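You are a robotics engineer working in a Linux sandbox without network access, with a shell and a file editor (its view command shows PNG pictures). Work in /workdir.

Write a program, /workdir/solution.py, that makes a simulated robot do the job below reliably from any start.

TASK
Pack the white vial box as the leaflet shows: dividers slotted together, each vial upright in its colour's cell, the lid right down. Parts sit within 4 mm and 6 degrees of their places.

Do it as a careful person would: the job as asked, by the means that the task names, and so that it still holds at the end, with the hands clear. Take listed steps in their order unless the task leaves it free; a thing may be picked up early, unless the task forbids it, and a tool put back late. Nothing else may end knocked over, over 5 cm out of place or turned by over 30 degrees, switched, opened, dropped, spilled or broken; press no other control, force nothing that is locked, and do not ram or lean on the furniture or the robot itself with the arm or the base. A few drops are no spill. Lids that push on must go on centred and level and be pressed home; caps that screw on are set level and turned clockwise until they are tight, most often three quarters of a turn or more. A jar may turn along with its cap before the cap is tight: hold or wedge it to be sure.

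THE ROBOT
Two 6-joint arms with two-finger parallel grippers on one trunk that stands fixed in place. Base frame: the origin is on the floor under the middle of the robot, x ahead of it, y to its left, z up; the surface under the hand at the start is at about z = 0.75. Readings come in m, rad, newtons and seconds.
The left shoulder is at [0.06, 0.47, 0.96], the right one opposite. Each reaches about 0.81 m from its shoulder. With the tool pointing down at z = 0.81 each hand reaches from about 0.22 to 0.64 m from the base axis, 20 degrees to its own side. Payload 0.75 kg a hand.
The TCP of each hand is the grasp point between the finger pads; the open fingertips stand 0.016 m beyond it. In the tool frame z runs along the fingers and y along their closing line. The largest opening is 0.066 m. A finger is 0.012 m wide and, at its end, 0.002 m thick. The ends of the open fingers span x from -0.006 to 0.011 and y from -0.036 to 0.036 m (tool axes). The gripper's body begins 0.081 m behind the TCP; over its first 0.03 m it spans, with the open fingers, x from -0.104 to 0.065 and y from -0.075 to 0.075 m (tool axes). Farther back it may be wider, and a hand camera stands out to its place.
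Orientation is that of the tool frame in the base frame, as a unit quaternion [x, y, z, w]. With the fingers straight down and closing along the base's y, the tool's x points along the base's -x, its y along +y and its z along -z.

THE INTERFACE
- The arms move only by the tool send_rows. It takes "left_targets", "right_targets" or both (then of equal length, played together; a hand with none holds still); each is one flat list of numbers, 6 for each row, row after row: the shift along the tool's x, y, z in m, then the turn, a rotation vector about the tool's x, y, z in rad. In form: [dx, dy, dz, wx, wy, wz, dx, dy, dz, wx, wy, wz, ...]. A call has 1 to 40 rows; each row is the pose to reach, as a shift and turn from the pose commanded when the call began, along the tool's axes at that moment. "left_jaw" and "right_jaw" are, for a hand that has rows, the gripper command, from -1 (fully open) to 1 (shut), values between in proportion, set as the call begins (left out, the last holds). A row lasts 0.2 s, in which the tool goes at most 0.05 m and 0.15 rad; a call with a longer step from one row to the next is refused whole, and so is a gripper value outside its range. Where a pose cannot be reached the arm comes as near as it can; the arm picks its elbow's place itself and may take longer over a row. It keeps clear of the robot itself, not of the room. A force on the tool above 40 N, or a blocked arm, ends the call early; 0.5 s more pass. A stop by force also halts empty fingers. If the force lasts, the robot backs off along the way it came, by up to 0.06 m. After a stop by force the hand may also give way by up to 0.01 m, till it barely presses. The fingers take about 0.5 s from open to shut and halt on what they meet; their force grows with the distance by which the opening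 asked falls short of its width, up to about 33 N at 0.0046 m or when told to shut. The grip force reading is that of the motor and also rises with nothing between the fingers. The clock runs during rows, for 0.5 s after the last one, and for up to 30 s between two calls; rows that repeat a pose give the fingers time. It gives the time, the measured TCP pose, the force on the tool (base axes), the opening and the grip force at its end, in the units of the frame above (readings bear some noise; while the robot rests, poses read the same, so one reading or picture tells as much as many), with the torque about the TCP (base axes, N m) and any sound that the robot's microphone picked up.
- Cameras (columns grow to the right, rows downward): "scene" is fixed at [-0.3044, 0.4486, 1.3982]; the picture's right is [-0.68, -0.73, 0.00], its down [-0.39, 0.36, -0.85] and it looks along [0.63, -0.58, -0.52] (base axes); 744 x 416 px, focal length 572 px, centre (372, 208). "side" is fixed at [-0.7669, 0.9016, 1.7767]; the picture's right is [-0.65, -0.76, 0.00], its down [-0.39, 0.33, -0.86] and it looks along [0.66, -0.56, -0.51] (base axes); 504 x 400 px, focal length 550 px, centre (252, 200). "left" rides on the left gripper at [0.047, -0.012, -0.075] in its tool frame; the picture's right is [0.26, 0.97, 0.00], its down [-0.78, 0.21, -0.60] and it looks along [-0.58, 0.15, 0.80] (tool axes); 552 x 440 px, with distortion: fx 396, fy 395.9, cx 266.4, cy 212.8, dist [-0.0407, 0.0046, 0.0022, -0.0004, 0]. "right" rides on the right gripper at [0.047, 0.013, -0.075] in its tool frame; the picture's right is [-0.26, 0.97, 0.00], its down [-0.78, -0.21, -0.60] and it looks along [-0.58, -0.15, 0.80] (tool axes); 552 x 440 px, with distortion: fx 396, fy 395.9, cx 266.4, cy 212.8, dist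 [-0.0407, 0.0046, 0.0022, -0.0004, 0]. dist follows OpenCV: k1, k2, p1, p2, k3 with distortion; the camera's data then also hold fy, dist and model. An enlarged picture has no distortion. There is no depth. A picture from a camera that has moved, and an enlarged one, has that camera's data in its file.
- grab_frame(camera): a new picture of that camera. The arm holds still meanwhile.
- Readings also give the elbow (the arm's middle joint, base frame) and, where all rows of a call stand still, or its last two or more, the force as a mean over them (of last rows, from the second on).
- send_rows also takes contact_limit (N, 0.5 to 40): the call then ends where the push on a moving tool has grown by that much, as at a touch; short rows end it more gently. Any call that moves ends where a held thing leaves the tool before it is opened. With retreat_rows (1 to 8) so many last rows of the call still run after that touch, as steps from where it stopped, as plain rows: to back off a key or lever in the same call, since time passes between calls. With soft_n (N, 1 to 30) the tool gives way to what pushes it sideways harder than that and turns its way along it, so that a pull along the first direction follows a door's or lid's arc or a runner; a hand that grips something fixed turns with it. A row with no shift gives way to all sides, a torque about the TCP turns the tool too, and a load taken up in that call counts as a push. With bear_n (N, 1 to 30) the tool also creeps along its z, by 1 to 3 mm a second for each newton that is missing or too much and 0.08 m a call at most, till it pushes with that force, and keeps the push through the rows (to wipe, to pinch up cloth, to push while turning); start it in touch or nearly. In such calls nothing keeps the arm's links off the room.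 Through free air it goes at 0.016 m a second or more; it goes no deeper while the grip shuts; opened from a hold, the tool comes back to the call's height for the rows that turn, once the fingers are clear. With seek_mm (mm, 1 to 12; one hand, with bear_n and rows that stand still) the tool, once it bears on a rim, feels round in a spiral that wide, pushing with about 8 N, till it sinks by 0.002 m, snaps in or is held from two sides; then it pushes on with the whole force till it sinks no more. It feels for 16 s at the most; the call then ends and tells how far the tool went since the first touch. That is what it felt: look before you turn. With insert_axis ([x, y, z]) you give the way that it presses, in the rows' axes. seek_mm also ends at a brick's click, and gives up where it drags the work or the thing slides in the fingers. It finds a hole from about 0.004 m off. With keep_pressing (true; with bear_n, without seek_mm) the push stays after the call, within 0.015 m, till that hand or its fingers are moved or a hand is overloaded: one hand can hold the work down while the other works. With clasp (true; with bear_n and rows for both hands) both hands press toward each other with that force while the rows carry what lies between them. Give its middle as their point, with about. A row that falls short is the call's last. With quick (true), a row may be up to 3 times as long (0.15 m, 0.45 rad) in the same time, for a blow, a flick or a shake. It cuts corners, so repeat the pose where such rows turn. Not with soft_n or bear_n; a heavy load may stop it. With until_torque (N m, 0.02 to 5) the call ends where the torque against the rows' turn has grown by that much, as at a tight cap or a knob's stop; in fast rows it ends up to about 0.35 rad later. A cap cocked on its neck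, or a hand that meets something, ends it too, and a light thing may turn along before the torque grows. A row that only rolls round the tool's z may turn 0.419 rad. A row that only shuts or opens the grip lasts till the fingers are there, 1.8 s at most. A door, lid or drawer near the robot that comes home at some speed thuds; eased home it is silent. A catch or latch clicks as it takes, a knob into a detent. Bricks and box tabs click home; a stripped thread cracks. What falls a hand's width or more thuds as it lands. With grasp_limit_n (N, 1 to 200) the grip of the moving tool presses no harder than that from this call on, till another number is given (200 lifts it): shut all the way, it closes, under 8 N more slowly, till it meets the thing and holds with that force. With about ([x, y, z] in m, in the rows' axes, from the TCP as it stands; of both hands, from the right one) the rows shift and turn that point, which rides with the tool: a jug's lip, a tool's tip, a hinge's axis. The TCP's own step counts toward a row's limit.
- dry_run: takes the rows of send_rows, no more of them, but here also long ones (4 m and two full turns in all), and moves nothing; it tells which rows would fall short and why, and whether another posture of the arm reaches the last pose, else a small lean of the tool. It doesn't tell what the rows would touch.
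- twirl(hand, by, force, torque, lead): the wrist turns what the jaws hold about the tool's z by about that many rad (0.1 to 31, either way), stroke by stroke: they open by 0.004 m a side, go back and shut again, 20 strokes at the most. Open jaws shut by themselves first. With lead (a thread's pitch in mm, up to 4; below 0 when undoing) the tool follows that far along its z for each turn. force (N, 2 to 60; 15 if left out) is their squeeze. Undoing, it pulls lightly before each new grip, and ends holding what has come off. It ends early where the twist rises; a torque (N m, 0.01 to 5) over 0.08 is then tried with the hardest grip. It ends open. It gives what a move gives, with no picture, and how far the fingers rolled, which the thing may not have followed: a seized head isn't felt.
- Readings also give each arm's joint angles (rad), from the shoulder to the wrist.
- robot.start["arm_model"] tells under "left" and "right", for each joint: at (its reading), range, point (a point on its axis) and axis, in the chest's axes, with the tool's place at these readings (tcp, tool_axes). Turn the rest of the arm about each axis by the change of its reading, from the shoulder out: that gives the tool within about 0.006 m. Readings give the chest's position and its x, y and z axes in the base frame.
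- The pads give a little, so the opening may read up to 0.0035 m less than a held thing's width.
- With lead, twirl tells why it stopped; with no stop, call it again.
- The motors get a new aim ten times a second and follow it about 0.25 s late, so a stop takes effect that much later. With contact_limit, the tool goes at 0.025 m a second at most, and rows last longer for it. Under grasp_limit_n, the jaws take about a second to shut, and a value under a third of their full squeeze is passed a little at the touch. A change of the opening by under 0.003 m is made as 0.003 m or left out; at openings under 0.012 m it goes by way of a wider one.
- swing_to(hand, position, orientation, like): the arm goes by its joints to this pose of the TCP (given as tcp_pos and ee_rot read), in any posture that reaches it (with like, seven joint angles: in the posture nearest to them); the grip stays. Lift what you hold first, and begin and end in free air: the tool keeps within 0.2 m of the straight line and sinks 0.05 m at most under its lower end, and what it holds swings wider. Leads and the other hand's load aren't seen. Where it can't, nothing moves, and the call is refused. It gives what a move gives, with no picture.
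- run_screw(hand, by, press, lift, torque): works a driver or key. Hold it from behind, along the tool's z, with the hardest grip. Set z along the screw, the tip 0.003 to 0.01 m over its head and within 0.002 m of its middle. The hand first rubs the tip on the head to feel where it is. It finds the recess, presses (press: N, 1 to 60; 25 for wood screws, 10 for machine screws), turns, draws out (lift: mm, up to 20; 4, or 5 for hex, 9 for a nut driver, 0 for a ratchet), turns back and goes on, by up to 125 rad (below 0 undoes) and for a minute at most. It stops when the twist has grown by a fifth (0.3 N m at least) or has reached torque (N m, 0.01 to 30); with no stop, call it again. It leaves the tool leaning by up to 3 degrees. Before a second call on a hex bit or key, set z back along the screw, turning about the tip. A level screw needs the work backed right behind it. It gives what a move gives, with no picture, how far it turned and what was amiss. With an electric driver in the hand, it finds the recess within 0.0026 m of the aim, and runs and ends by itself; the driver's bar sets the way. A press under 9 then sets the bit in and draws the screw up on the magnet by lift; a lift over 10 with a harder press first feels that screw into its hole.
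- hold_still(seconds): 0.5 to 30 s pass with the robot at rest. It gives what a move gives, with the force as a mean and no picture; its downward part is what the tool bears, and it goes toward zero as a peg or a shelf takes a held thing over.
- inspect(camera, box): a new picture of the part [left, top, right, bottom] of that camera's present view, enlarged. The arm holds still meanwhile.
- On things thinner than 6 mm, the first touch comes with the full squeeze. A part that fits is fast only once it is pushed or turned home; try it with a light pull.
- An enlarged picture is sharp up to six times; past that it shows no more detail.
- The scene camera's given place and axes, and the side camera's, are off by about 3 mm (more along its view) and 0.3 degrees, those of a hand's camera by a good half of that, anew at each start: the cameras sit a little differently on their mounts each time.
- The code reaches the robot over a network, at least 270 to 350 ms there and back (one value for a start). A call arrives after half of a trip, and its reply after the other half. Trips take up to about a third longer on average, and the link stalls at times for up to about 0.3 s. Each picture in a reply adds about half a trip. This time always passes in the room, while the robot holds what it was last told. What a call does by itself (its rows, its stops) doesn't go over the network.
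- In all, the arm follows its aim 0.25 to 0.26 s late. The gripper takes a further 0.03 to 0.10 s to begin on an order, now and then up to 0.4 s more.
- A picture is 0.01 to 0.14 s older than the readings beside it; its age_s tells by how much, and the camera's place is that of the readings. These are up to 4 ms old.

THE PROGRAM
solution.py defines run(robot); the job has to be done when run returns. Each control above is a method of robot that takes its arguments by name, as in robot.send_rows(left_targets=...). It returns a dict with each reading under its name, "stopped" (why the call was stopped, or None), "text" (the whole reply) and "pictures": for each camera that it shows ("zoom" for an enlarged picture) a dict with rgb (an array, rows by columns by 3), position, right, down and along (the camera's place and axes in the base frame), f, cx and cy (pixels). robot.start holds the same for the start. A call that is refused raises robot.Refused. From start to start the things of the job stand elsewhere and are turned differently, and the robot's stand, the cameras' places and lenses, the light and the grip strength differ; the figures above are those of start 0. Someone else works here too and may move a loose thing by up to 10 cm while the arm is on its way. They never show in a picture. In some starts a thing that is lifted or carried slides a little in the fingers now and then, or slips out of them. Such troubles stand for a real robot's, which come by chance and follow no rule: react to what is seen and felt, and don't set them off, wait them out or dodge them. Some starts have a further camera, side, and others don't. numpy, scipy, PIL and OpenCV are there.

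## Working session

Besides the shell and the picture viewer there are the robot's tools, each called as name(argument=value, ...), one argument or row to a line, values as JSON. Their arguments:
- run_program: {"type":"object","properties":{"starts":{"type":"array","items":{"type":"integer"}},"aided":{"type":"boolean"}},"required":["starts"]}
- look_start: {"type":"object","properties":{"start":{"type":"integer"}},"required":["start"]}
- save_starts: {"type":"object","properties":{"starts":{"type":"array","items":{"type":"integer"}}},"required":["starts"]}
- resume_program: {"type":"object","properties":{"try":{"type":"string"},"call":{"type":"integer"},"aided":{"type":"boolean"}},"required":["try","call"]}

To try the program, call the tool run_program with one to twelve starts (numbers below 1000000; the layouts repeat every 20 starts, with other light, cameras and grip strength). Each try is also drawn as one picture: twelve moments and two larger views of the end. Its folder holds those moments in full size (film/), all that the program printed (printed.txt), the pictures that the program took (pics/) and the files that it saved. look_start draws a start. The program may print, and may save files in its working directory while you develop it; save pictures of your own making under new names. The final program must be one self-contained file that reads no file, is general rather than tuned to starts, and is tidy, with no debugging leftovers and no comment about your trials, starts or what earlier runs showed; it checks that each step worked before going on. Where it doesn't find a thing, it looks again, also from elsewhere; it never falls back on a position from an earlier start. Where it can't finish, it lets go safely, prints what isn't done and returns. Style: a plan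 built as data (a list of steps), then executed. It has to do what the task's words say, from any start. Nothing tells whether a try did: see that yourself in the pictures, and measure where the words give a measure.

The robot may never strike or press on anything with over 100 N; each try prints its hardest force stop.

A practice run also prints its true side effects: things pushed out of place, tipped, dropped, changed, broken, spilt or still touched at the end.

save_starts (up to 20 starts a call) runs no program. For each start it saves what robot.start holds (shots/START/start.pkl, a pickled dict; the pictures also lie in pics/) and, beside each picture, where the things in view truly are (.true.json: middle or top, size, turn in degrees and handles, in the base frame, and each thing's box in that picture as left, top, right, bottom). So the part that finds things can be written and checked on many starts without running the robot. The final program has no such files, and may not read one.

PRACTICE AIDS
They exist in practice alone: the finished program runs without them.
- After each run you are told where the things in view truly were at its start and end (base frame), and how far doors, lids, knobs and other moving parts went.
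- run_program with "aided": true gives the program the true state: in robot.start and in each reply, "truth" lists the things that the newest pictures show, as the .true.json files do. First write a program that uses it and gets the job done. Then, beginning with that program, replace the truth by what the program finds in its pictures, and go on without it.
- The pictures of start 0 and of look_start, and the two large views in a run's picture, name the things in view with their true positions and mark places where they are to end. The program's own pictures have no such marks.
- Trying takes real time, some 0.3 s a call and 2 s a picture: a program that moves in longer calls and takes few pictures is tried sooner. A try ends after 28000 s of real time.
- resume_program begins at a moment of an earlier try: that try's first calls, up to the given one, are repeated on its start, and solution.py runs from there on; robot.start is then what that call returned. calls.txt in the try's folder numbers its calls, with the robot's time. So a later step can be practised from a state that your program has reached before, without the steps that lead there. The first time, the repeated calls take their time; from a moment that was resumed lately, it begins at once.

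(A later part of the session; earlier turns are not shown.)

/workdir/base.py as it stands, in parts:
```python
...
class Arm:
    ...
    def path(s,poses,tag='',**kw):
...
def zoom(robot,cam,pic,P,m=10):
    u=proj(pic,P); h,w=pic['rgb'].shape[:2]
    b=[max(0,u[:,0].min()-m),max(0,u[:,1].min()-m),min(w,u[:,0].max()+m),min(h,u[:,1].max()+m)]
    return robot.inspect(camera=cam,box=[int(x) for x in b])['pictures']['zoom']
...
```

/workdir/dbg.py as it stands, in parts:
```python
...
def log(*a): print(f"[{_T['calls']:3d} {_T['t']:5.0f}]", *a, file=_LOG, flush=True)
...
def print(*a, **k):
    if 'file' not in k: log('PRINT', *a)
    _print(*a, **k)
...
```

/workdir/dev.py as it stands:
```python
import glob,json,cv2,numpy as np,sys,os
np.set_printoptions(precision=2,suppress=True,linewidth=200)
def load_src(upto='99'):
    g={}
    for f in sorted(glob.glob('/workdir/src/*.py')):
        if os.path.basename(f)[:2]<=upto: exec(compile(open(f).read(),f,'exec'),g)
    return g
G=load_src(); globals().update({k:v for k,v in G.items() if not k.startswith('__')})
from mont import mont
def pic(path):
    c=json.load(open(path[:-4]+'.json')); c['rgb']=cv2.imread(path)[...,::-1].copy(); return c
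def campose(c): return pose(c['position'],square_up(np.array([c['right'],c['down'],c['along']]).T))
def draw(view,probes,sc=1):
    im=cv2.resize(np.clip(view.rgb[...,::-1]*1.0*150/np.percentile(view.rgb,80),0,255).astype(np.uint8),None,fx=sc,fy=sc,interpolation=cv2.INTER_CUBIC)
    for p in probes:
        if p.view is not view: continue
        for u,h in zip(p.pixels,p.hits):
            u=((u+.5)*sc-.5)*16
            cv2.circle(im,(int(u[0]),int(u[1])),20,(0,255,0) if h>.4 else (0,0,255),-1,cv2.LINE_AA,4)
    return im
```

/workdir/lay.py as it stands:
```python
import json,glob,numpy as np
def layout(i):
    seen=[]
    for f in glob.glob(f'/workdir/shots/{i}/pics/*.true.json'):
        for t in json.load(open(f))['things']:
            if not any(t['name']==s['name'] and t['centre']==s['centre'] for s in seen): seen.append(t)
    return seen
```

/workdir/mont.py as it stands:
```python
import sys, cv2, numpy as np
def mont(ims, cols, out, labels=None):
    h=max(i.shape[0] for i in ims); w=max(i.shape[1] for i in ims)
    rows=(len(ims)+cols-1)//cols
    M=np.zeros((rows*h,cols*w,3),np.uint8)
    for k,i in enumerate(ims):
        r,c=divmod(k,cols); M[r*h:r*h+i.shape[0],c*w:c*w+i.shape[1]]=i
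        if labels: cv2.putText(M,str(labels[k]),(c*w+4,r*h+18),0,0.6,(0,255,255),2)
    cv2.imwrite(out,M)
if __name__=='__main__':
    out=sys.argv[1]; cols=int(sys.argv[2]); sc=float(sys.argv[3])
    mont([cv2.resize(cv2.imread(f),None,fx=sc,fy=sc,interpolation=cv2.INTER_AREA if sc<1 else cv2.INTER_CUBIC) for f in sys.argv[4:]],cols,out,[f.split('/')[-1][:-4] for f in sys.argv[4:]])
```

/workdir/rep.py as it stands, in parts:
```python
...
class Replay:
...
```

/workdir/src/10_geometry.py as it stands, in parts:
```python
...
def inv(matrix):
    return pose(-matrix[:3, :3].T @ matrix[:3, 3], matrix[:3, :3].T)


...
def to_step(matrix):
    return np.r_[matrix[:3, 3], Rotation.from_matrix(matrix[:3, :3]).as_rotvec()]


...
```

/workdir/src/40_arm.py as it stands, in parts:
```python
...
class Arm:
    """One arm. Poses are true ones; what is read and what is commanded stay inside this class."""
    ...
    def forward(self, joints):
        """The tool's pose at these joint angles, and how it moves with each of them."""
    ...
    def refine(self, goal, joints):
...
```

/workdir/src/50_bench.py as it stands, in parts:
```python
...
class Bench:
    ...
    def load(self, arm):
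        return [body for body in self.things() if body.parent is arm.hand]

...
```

View /workdir/v/a.png

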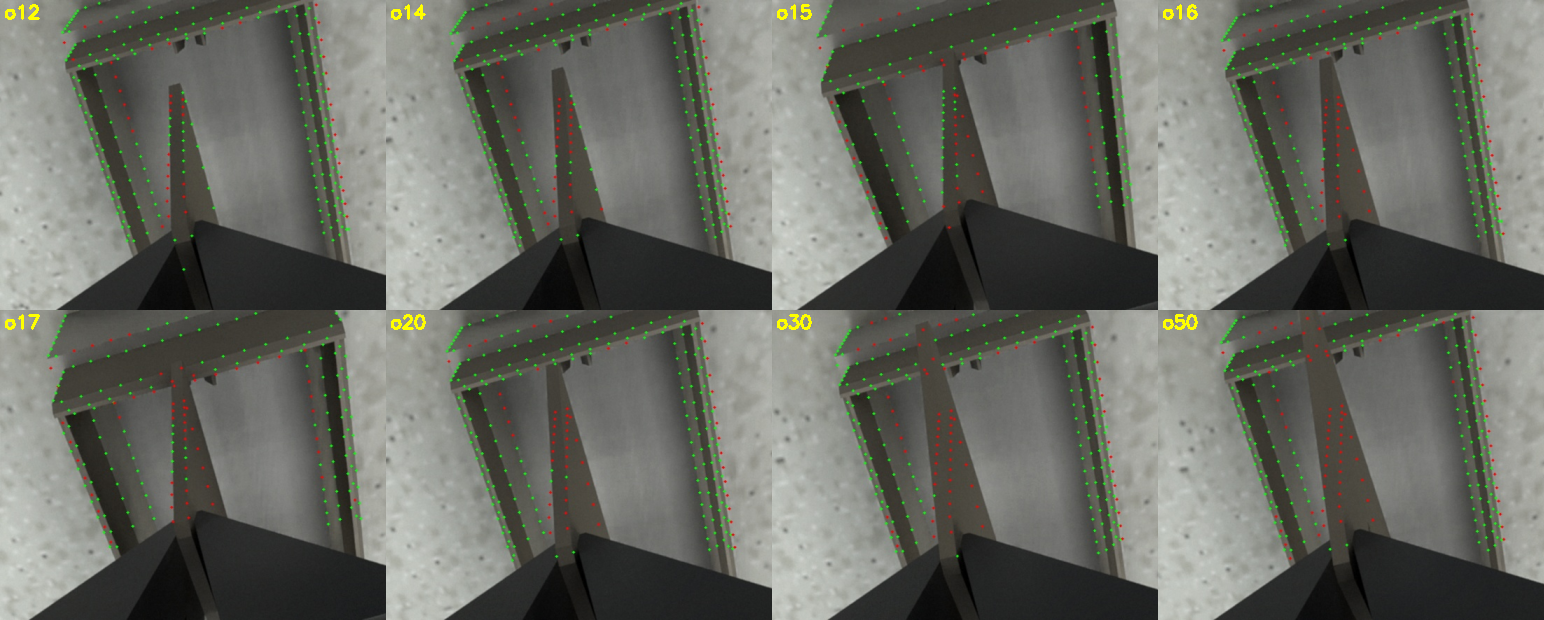

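```bash
cd /workdir && python3 - <<'E'
import json,numpy as np
np.set_printoptions(precision=2,suppress=True)
for i in range(20):
    c=json.load(open(f'shots/{i}/pics/000_scene.json'))
    import os
    print(i,np.array(c['position']),np.array(c['along']),round(c['f']),c['cx'],c['cy'],os.path.exists(f'shots/{i}/pics/000_side.png'), [k for k in c if k not in('position','along','right','down','f','cx','cy')] if i==0 else '')
E
python3 mont.py v/a.png 4 0.5 shots/{0,1,2,3,4,5,6,7,8,9,10,11,12,13,14,15}/pics/000_scene.png
```

```text
0 [-0.3   0.45  1.4 ] [ 0.63 -0.58 -0.52] 572 372.0 208.0 True ['age_s']
1 [ 0.87 -1.18  2.05] [-0.34  0.63 -0.7 ] 572 372.0 208.0 True 
2 [-0.22  0.54  1.38] [ 0.56 -0.66 -0.5 ] 572 372.0 208.0 True 
3 [-0.27 -0.48  1.51] [ 0.57  0.49 -0.66] 572 372.0 208.0 True 
4 [ 0.86 -0.37  1.54] [-0.56  0.39 -0.73] 500 372.0 208.0 True 
5 [-0.31  0.24  1.96] [ 0.54 -0.27 -0.8 ] 572 372.0 208.0 True 
6 [ 0.76 -0.49  1.64] [-0.39  0.39 -0.83] 425 372.0 208.0 True 
7 [-0.23 -0.58  1.49] [ 0.5   0.6  -0.63] 572 372.0 208.0 True 
8 [0.12 0.64 1.91] [ 0.17 -0.59 -0.79] 572 372.0 208.0 True 
9 [ 0.6 -0.8  1.9] [-0.18  0.59 -0.79] 572 372.0 208.0 True 
10 [0.15 0.82 1.41] [ 0.28 -0.77 -0.57] 572 372.0 208.0 True 
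11 [-0.14 -0.35  1.55] [ 0.54  0.44 -0.72] 542 372.0 208.0 True 
12 [0.5  0.78 1.41] [-0.18 -0.77 -0.62] 454 372.0 208.0 True 
13 [ 0.24 -0.87  1.39] [ 0.09  0.81 -0.57] 507 372.0 208.0 True 
14 [ 0.89 -0.49  1.48] [-0.58  0.44 -0.68] 477 372.0 208.0 True 
15 [0.86 0.74 1.67] [-0.43 -0.62 -0.65] 572 372.0 208.0 True 
16 [ 0.96 -0.11  1.51] [-0.69  0.18 -0.7 ] 572 372.0 208.0 True 
17 [ 0.17 -0.77  1.49] [ 0.31  0.67 -0.68] 559 372.0 208.0 True 
18 [ 0.71 -0.6   1.61] [-0.4   0.48 -0.78] 488 372.0 208.0 True 
19 [ 0.8  -0.56  1.44] [-0.56  0.5  -0.66] 519 372.0 208.0 True 
```

View /workdir/v/a.png

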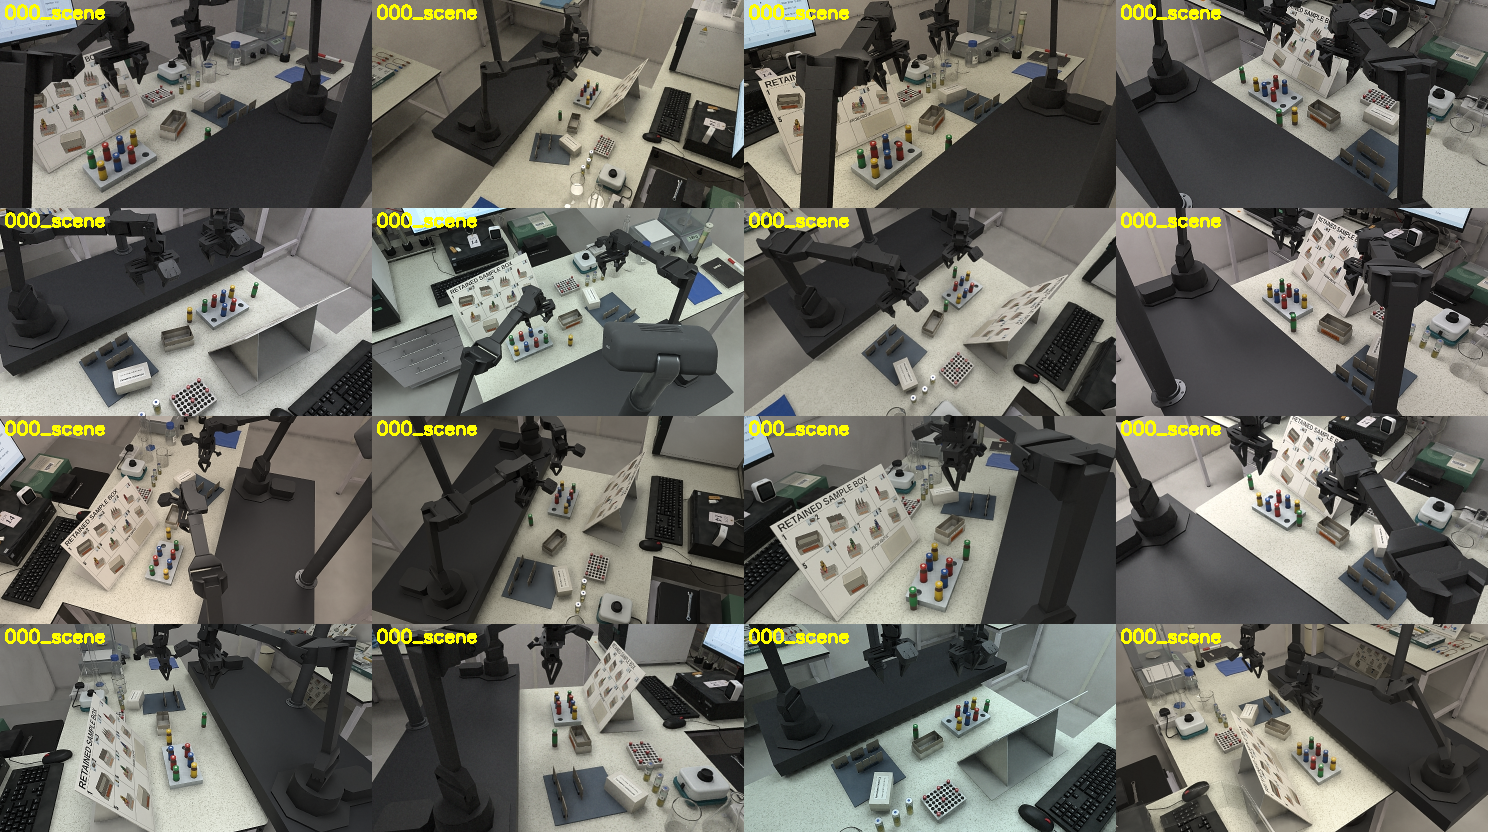

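```bash
cd /workdir && for s in 2 3 5; do echo "## $s"; grep HELD runs/025_start$s/log.txt | cut -c17- | sed 's/  */ /g; s/ sd.*//; s/HELD//' ; done | pr -2 -t -w 130; python3 mont.py v/a.png 3 0.75 runs/028_start6/o{22,23,24,25,26}.jpg runs/028_start6/film/11*; tail -32 runs/028_start6/log.txt | cut -c1-140 | head -22
```

```text
## 2								  vial	[ 3.4 -0.1 -0. 0. -0.1 0. ] sup 0.69 n 101
 long  [-0.2 -0. -0. -0.2 1.1 0.1] sup 0.66 n 32		  vial	[ 1.7 -1. -1.6 -0.6 -0.9 -0. ] sup 0.60 n 104
 long  [-0. 0. -0. -0. 0.1 0. ] sup 0.65 n 32			  vial	[ 0.3 -1. 0.4 -0.6 0.2 -0. ] sup 0.63 n 102
 long  [ 0. 0. -0. 0. 0. 0.] sup 0.67 n 32			  vial	[-0.1 0.1 0.1 0.2 -0.2 -0. ] sup 0.73 n 100
 short	[ 0.3 -0.1 0.1 0.1 -0.1 0. ] sup 0.77 n 29		  vial	[ 0.6 -0.7 0.3 -0.4 0. 0. ] sup 0.65 n 105
 short	[-1. 0. -0. -0.4 1.8 -0. ] sup 0.70 n 33		  vial	[ 1.2 -1.3 -0.1 -1. -0. -0. ] sup 0.64 n 108
 short	[-0.6 -0. -0.1 -0.1 0.9 0. ] sup 0.75 n 31		  vial	[ 0.5 -0.7 0.3 -0.5 0. 0. ] sup 0.64 n 105
 vial  [ 1.4 0.2 1.3 0.4 -1.2 -0. ] sup 0.49 n 90		  vial	[ 1.8 -0.9 0.3 -0.6 -0.3 -0. ] sup 0.63 n 106
 vial  [-0.1 -0.1 1.1 0.1 -0.2 0. ] sup 0.67 n 103		  vial	[ 0.3 -0.1 0.1 0. 0.2 -0. ] sup 0.71 n 103
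 vial  [ 1.5 -0.6 0.5 -0.5 0. -0. ] sup 0.68 n 107		  vial	[ 2.5 -0.2 -0.7 -0. -1.3 -0. ] sup 0.62 n 105
 vial  [ 0.2 -0.6 0.8 -0.3 -0.1 -0. ] sup 0.64 n 100		  vial	[ 0.5 -0.6 0.5 -0.4 0. -0. ] sup 0.51 n 103
 vial  [ 0.7 -0.7 1.3 -0.4 -0.1 0. ] sup 0.63 n 105		  lid  [ 1.6 -0.1 0.6 0.2 -0.2 -0.1] sup 0.67 n 164
 vial  [-0.1 -0.3 1.5 -0.1 -0. 0. ] sup 0.66 n 104		 ## 5
 vial  [ 1.1 -1. 0.2 -0.8 -0. -0. ] sup 0.69 n 108		  long	[-1.5 0. -0.2 0.2 -0.4 0. ] sup 0.67 n 34
 vial  [ 0.1 0.1 1.2 0.3 -0. -0. ] sup 0.60 n 100		  short	 [-1.4 -0. -0.1 0.3 -0.1 0.1] sup 0.68 n 31
 vial  [ 0.4 -0.1 0.9 0.1 -0. -0. ] sup 0.67 n 104		  short	 [0.6 0. 0.2 0.3 0.3 0. ] sup 0.80 n 31
 vial  [ 1.8 -1.2 0.3 -0.9 -0.2 0. ] sup 0.64 n 107		  short	 [0.5 0. 0.1 0.3 0.2 0. ] sup 0.81 n 31
 vial  [ 0. -0.1 1.1 0.1 -0.1 -0. ] sup 0.63 n 104		  short	 [ 0.1 0. 0. 0.1 -0. -0. ] sup 0.75 n 31
 vial  [ 1.7 -1. 0.2 -0.8 -0.2 -0. ] sup 0.70 n 107		  short	 [-0.1 0. 0. 0. 0. -0. ] sup 0.71 n 31
 vial  [ 0.1 -0.2 0.7 -0. -0.1 0. ] sup 0.70 n 101		  vial	[-1.1 -0.9 -0.4 -0.7 -0.5 -0. ] sup 0.74 n 108
 vial  [ 1.7 -1.4 0.7 -1.1 -0.4 -0. ] sup 0.70 n 107		  vial	[-0.7 -0.6 -0.5 -0.4 0.1 0. ] sup 0.69 n 103
 vial  [ 0.2 0.2 1.2 0.4 -0.1 -0. ] sup 0.64 n 99		  vial	[ 1.1 0.7 -0.3 0.5 -0.3 0. ] sup 0.68 n 100
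 lid  [ 0.3 -0.1 -3.1 0. 0.4 0. ] sup 0.71 n 157		  vial	[ 0.6 -0.3 -0.2 -0.2 0. -0. ] sup 0.71 n 102
## 3								  vial	[ 0.5 0.5 -0.3 0.5 -0.1 -0. ] sup 0.75 n 102
 long  [ 1.6 -0.1 0.2 0.1 -0.2 0.1] sup 0.64 n 31		  vial	[ 1. 0.7 -0.4 0.5 -0.5 0. ] sup 0.73 n 102
 long  [ 0.2 -0. -0. -0. -0.2 0. ] sup 0.71 n 32		  vial	[-0.7 -0.5 -0.2 -0.4 0.1 -0. ] sup 0.74 n 102
 short	[ 1. -0. 0.2 0.2 0.2 0. ] sup 0.74 n 30			  vial	[ 0.6 -0.1 0.1 -0. -0.3 0. ] sup 0.68 n 102
 short	[ 1.5 0. 0.2 0.2 0.3 -0. ] sup 0.76 n 29		  vial	[-0.1 0.4 -0.7 0.2 -0.1 0. ] sup 0.68 n 102
 short	[ 1. 0. 0.2 0.1 0.1 -0. ] sup 0.79 n 28			  vial	[-0.3 -1. -0.2 -0.8 0.2 -0. ] sup 0.68 n 102
 vial  [ 1.6 -0.6 0. -0.5 -0.3 -0. ] sup 0.71 n 110		  vial	[-1.5 -0.3 0. -0.2 -0.1 -0. ] sup 0.70 n 84
 vial  [ 3.1 -0. 0.6 0.1 -0.1 -0. ] sup 0.77 n 99		  vial	[-2.8 -0. -0.4 0. 0.2 0. ] sup 0.72 n 102
 vial  [ 1.9 -0.9 0.1 -0.7 -0.2 -0. ] sup 0.69 n 106		  vial	[-1.1 -0.2 -0.3 -0.1 -0.4 -0. ] sup 0.73 n 86
 vial  [ 3.2 1.1 0.5 1. -0. 0. ] sup 0.69 n 98			  vial	[-1.8 0.4 -0.7 0.4 0.1 0. ] sup 0.77 n 103
 vial  [ 3. 0.7 0.6 0.6 -0.3 0. ] sup 0.81 n 106		  lid  [-1. -0.1 0.2 0.1 -0.3 -0.1] sup 0.70 n 159
[175   270]   glide z 51.2 miss [ 0.1 -2.7 -2.1] rot [-0.4  0.3  0.5] F [-0.1  1.   5. ]
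[176   271]   glide z 40.9 miss [0.2 2.  2.3] rot [-0.   0.2  0.3] F [0.5 1.8 3.4]
[177   271] o25 right
[177   271]      box  [ 3.8  2.4  0.1  0.1  0.  -0.8] sup 0.14 n 166 sd [0.2 0.2 0.4 0.2 0.2 0.4]
[177   271]      long HELD [ 0.1 -0.   0.   0.  -0.1 -0. ] sup 0.52 n 24 sd [0.7 0.2 1.  0.4 1.  0.3]
[177   271] RES 2 ok   end -1.0 start [ 50.2   0.2  59.5 -54.4   0.6  68.5] read [ 57.9   0.8  41.7 -46.7   1.5  51. ] seen [ 53.9   0.5  40
[178   273]   move [ 444. -208.  861.] miss [0.3 0.  0.5] [ 0.1  0.  -0.1] gap 1.0
[179   275]   move [ 443. -208.  905.] miss [-0.3  0.1  0.9] [-0.  -0.1 -0.2] gap 1.0
[180   276]   move [ 443. -201.  904.] miss [ 0.7 -1.4  0. ] [-0.1  0.3  0.2] gap 1.0
[181   276] o26 right
[181   276]      box  [ 0.8  4.9 -0.1  0.  -0.  -2. ] sup 0.12 n 218 sd [0.2 0.2 0.5 0.2 0.2 0.2]
[181   276]      long HELD [ 1.3 -0.1  0.2  0.4 -1.1  0.1] sup 0.70 n 34 sd [0.5 0.2 1.  0.4 0.9 0.3]
[181   276] PRINT trial: the box is not where it was
[182   278]   move [ 444. -199.  866.] miss [-0.1 -1.5 -0.6] [0.1 0.  0.1] gap 65.9
[183   278] o27 right
[183   278]      long HELD [-0.1  0.  -0.   0.6  0.   0.2] sup 0.12 n 137 sd [1.  0.2 0.2 0.3 0.2 0.2]
[183   278]      holder  [0. 0. 0. 0. 0. 0.] sup 0.00 n 0 sd [3.  3.  1.  0.3 0.3 1.5]
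[183   278] PRINT trial: the divider is not where it was
[184   280]   move [ 446. -197.  905.] miss [ 0.2 -0.5  0.1] [ 0.2 -0.1 -0.4] gap 65.9
[185   281]   move [ 448. -197.  866.] miss [-1.7 -1.3 -2.9] [-0.2  0.  -0.1] gap 65.9
[186   281] o28 right
[186   281]      long HELD [ 0.4  0.1 -0.  -1.2  0.  -0. ] sup 0.13 n 136 sd [1.  0.2 0.2 0.3 0.2 0.2]
```

View /workdir/v/a.png

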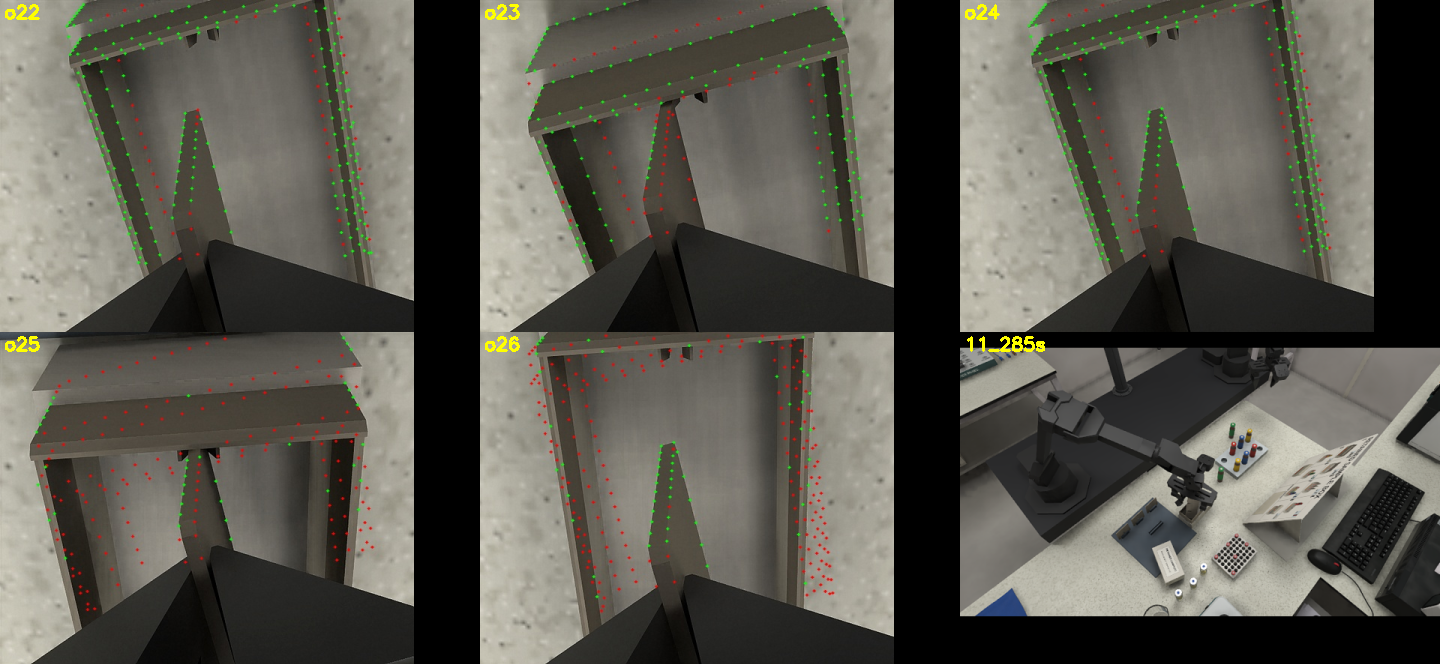

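```bash
cd /workdir
for s in 2 11; do echo "## $s"; grep -E "  box  |RES" runs/028_start$s/log.txt | cut -c17- | sed 's/  */ /g; s/\[ /[/g; s/ \]/]/g' | awk '/box/{printf "%s %s %s(%s) ", $2,$3,$7,$9; next} {print "RES",$2,$3,"fary",$(NF-4)}' | tail -23; done
```

```text
## 2
[1.3 -0.3 0.1](0.66) [0.3 0.6 0.](0.65) RES FAIL end fary -4.6
[1.3 -0.2 0.1](0.68) [-0.1 0.5 0.](0.66) RES FAIL end fary -3.6
[0.6 -0.3 0.](0.67) [4.8 1.6 -0.2](0.60) RES ok end fary -0.4
[2. 0.7 0.9](0.67) [0. 0.7 0.1](0.66) RES FAIL end fary -5.2
[0.4 -0.2 0.2](0.67) [0.1 0.7 0.1](0.66) RES FAIL end fary -4.2
[0.4 -0.5 0.](0.68) [0.1 0.5 0.1](0.67) RES FAIL end fary -2.8
[1. 0.1 0.](0.70) [4.9 2.1 -0.1](0.62) RES ok end fary -0.4
[1.7 0.5 0.6](0.69) [4.7 2.1 0.3](0.61) RES ok end fary -0.3
[2.7 0.1 0.6](0.70) [4.4 2.7 0.3](0.64) RES ok end fary -0.7
[2. 0.5 1.](0.69) [5.2 2.6 0.](0.65) RES ok end fary -0.3
[1.5 0.5 0.7](0.69) [5.6 2. 0.](0.65) RES ok end fary 0.2
[1.8 -0.1 0.9](0.69) [-0. 0.7 0.2](0.66) RES FAIL end fary -4.7
[1.7 -0.2 0.2](0.68) [-0.1 0.9 0.1](0.65) RES FAIL end fary -3.6
[1.5 -0.5 -0.2](0.67) [3.1 1.9 1.3](0.62) RES ok end fary -3.2
[0.8 0.1 0.3](0.68) [5. 1.3 0.1](0.64) RES ok end fary -0.5
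[1.7 -0.1 0.7](0.67) [5.3 1.2 0.3](0.62) RES ok end fary -0.
[2.1 -0.3 0.2](0.68) [4. 4.1 -1.1](0.66) RES ok end fary 1.5
[0.5 0.8 -0.1](0.72) [2.4 4.9 -1.9](0.71) RES ok end fary 3.1
[1.8 2.4 -1.5](0.70) [3.6 6.9 -5.2](0.60) RES ok end fary 8.9
[1.6 1.9 -2.4](0.73) [-0.2 0.8 0.](0.69) RES FAIL end fary -3.4
[1. 0.1 -0.5](0.73) [4.8 4.8 -1.8](0.18) RES ok end fary 4.4
[0.7 5.4 -7.1](0.76) [-0.1 0.7 0.1](0.67) RES FAIL end fary -5.2
[3.2 1. -5.](0.77) [1.1 0.3 -0.2](0.43) RES ok end fary 0.1
## 11
[0.4 0.2 0.1](0.85) [1.4 0.4 0.1](0.82) RES ok end fary 0.9
[1.1 -1.2 0.1](0.80) [2.3 0.8 0.2](0.80) RES ok end fary 0.2
[0.8 0.5 0.8](0.82) [1.2 0.3 -0.1](0.80) RES ok end fary 0.5
[-0.3 0.6 0.6](0.84) [-0.1 0.9 0.3](0.84) RES ok end fary -0.4
[0. -0.8 0.](0.82) [1. 0.8 0.2](0.82) RES ok end fary -0.
[0.1 -0.6 -0.2](0.84) [1.9 0.9 0.3](0.83) RES ok end fary -0.2
[1.2 0.9 1.](0.83) [1.6 0.4 0.1](0.82) RES ok end fary 0.3
[-0.6 1.7 1.2](0.81) [1.4 0.1 -0.1](0.83) RES ok end fary 0.8
[1.2 -0.5 -0.](0.81) [0.9 0.6 0.3](0.83) RES ok end fary -0.6
[0.7 -0.1 0.2](0.80) [1.5 0.3 -0.1](0.84) RES ok end fary 1.
[0.7 -0.7 0.3](0.80) [0.2 0.4 0.](0.83) RES ok end fary 0.2
[0. -0.3 -0.1](0.79) [0.9 0. 0.4](0.80) RES ok end fary -0.4
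[0.6 -0.2 -0.2](0.80) [0.1 0.4 0.1](0.82) RES ok end fary 0.1
[0.6 -0.6 0.1](0.81) [2.8 -0.1 0.1](0.82) RES ok end fary -0.
[1.4 -0.5 -0.2](0.80) [0.8 0.4 0.](0.81) RES ok end fary -0.
[-0.9 -0.8 0.3](0.78) [0.5 0.6 0.2](0.83) RES ok end fary -0.2
[0.2 -0.3 -0.](0.78) [0. 0.2 -0.](0.82) RES ok end fary 0.5
[0.1 -0.3 -0.](0.80) [0.6 0.4 -0.1](0.83) RES ok end fary 0.2
[1.1 -0.2 -0.2](0.81) [-0.1 0.5 0.](0.82) RES ok end fary 0.
[-1.7 0.1 -0.2](0.78) [1.3 0.5 -0.1](0.82) RES ok end fary -1.3
[-0.3 -0.9 -0.](0.80) [1.2 0.2 0.2](0.80) RES ok end fary -0.2
[-0.2 -0.1 -0.2](0.81) [0.6 0.2 0.2](0.82) RES ok end fary 0.2
[0.2 -0.1 -0.2](0.80) [0.9 0.1 0.1](0.82) RES ok end fary -0.3
```

```bash
cd /workdir && grep -E "  box  |RES|HELD" runs/028_start2/log.txt | cut -c17- | sed 's/  */ /g; s/\[ /[/g; s/ \]/]/g' | sed -n 11,25p; grep -n "====" -A3 runs/028_start2/log.txt | head -3;  grep " box None" runs/028_start2/log.txt
```

```text
 box [1.3 -0.2 1. -0.2 0.3 0.1] sup 0.68 n 201 sd [0.1 0.1 0.2 0.1 0.2 0.1]
 long HELD [-0.4 -0. -0.1 -0.2 1. 0.1] sup 0.60 n 31 sd [0.5 0.2 1. 0.2 0.8 0.3]
 box [-0.1 0.5 -0. -0.1 0.5 0.] sup 0.66 n 174 sd [0.1 0.1 0.2 0.1 0.1 0.1]
 long HELD [-0. 0.2 -0.3 0.1 -0.7 -0.3] sup 0.64 n 32 sd [0.5 0.2 1. 0.3 0.8 0.3]
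2 FAIL end -1.0 start [49.3 0. 59.1 -55.3 -0.6 67.9] read [51. -1. 53.7 -53.6 -1.4 62.7] seen [52.3 -2.7 53.2 -52.2 -3.6 63.5] Fz 10.9 o07
 box [0.6 -0.3 1. -0.1 0.3 0.] sup 0.67 n 201 sd [0.1 0.1 0.2 0.1 0.1 0.1]
 long HELD [-0.5 -0. -0.1 -0.2 1. 0.1] sup 0.62 n 31 sd [0.5 0.2 1. 0.3 0.8 0.3]
 box [4.8 1.6 0.3 -0.1 0.4 -0.2] sup 0.60 n 171 sd [0.1 0.1 0.2 0.1 0.1 0.1]
 long HELD [-0. -0. -0.1 -0. 0.3 0.] sup 0.71 n 24 sd [0.7 0.2 1. 0.3 0.8 0.3]
3 ok end -1.0 start [49.9 -0.6 58.4 -54.7 -1.3 66.8] read [55.4 1.2 44.6 -49.2 0.6 53.2] seen [52.3 -0.3 44.6 -52.4 -0.4 52.5] Fz 1.6 o09
 box [2. 0.7 0.8 -0.2 0.3 0.9] sup 0.67 n 203 sd [0.2 0.1 0.2 0.1 0.2 0.1]
 long HELD [-0.4 -0. -0. -0.2 0.9 0.1] sup 0.59 n 31 sd [0.5 0.2 1. 0.2 0.7 0.3]
 box [0. 0.7 -0.3 -0.1 0.4 0.1] sup 0.66 n 172 sd [0.1 0.1 0.2 0.1 0.1 0.1]
 long HELD [1.5 0.1 -0. 0.3 -0.9 -0.3] sup 0.27 n 32 sd [0.7 0.2 1. 0.4 1.1 0.3]
0 FAIL end -1.0 start [49.7 -0.5 58.8 -55. -1. 67.4] read [50.6 -3. 53.2 -53.9 -3.2 62.9] seen [50.5 -4.3 53.4 -53.9 -5.2 64.4] Fz 18.4 o11
1:[  0     0] ==== find the things
2-[ 17    42]   move [300. 340. 950.] miss [-0.1 -0.6  2.3] [ 0.  -0.3 -0.1] gap 66.1
3-[ 33    76]      box None [ 379.9 -170.8  750. ] -76 0.63
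[ 33    76]      box None [ 379.9 -170.8  750. ] -76 0.63
```

```bash
cd /workdir && cat > t4.py <<'E'
from rep import *
import re
for s,shot in ((2,2),(22,None)):
    files=sorted(glob.glob(f'runs/026_start{s}/pics/*zoom.json'))
    print(s,len(files),[os.path.basename(f) for f in files[:2]], os.listdir(f'runs/026_start{s}/pics')[:0])
    if shot is None: continue
    a=Arm(Replay(shot),'right')
    print(to_step(a.given_mount)[:3]*1000)
    L=[l for l in open(f'runs/026_start{s}/log.txt') if 'PEEK' in l][:8]
    for l in L:
        call=int(l[1:4]); q=np.array(re.findall(r'-?\d+\.\d*',l.split('q')[1]),float)/1000
        f=[f for f in files if int(os.path.basename(f)[:3])==call+1]
        if not f: print('nofile',call); continue
        c=json.load(open(f[0])); h=campose(c)@inv(a.given_mount)
        print(call,to_step(inv(a.forward(q)[0])@h)/S,(a.refine(h,q)-q)*1000,c['age_s'])
print(open(files[0]).read())
print(open('shots/2/pics/000_right.json').read())
st=pickle.load(open('shots/2/start.pkl','rb')); print(st['right_tcp_pos'],st['right_ee_rot'],{k:v for k,v in st['pictures']['right'].items() if k!='rgb'})
E
python3 t4.py; ls runs/026_start2/pics | head
```

```text
2 81 ['002_zoom.json', '004_zoom.json'] []
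[ 45.46  13.52 -75.49]
nofile 47
nofile 49
nofile 51
nofile 53
nofile 55
nofile 57
nofile 59
nofile 61
22 42 ['002_zoom.json', '004_zoom.json'] []
{"position": [0.2298, 0.3267, 1.2068], "right": [-0.248, 0.9654, 0.0801], "down": [0.9197, 0.2087, 0.3326], "along": [0.3044, 0.1561, -0.9397], "f": 382.8, "cx": 265.6, "cy": 215.4, "age_s": 0.108}
{"position": [0.3953, -0.3052, 1.0803], "right": [0.2523, 0.9676, -0.0117], "down": [0.7877, -0.1984, 0.5832], "along": [0.5619, -0.1563, -0.8123], "f": 396.0, "cx": 266.4, "cy": 212.8, "fy": 395.9, "dist": [-0.0407, 0.0046, 0.0022, -0.0004, 0], "model": "radial", "age_s": 0.04}
[0.4393, -0.319, 1.004] [-0.002, 1.0, -0.003, -0.01] {'position': array([ 0.4 , -0.31,  1.08]), 'right': array([ 0.25,  0.97, -0.01]), 'down': array([ 0.79, -0.2 ,  0.58]), 'along': array([ 0.56, -0.16, -0.81]), 'f': 396.0, 'cx': 266.4, 'cy': 212.8, 'fy': 395.9, 'dist': array([-0.04,  0.  ,  0.  , -0.  ,  0.  ]), 'model': 'radial', 'age_s': 0.04}
000_left.json
000_left.png
000_right.json
000_right.png
000_scene.json
000_scene.png
000_side.json
000_side.png
002_zoom.json
002_zoom.png
```

```bash
cd /workdir && wc -l src/*.py && ls runs | tail -20
```

```text
   83 src/10_geometry.py
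  216 src/20_shapes.py
  208 src/30_vision.py
  144 src/35_finding.py
  253 src/40_arm.py
   61 src/45_calibration.py
  209 src/50_bench.py
  174 src/60_handling.py
  157 src/65_steps.py
   29 src/70_plan.py
 1534 total
023_start8
024_start3
024_start5
024_start8
025_start11
025_start2
025_start3
025_start5
026_start11
026_start2
026_start22
026_start3
027_start11
027_start2
027_start3
027_start6
028_start11
028_start2
028_start3
028_start6
```

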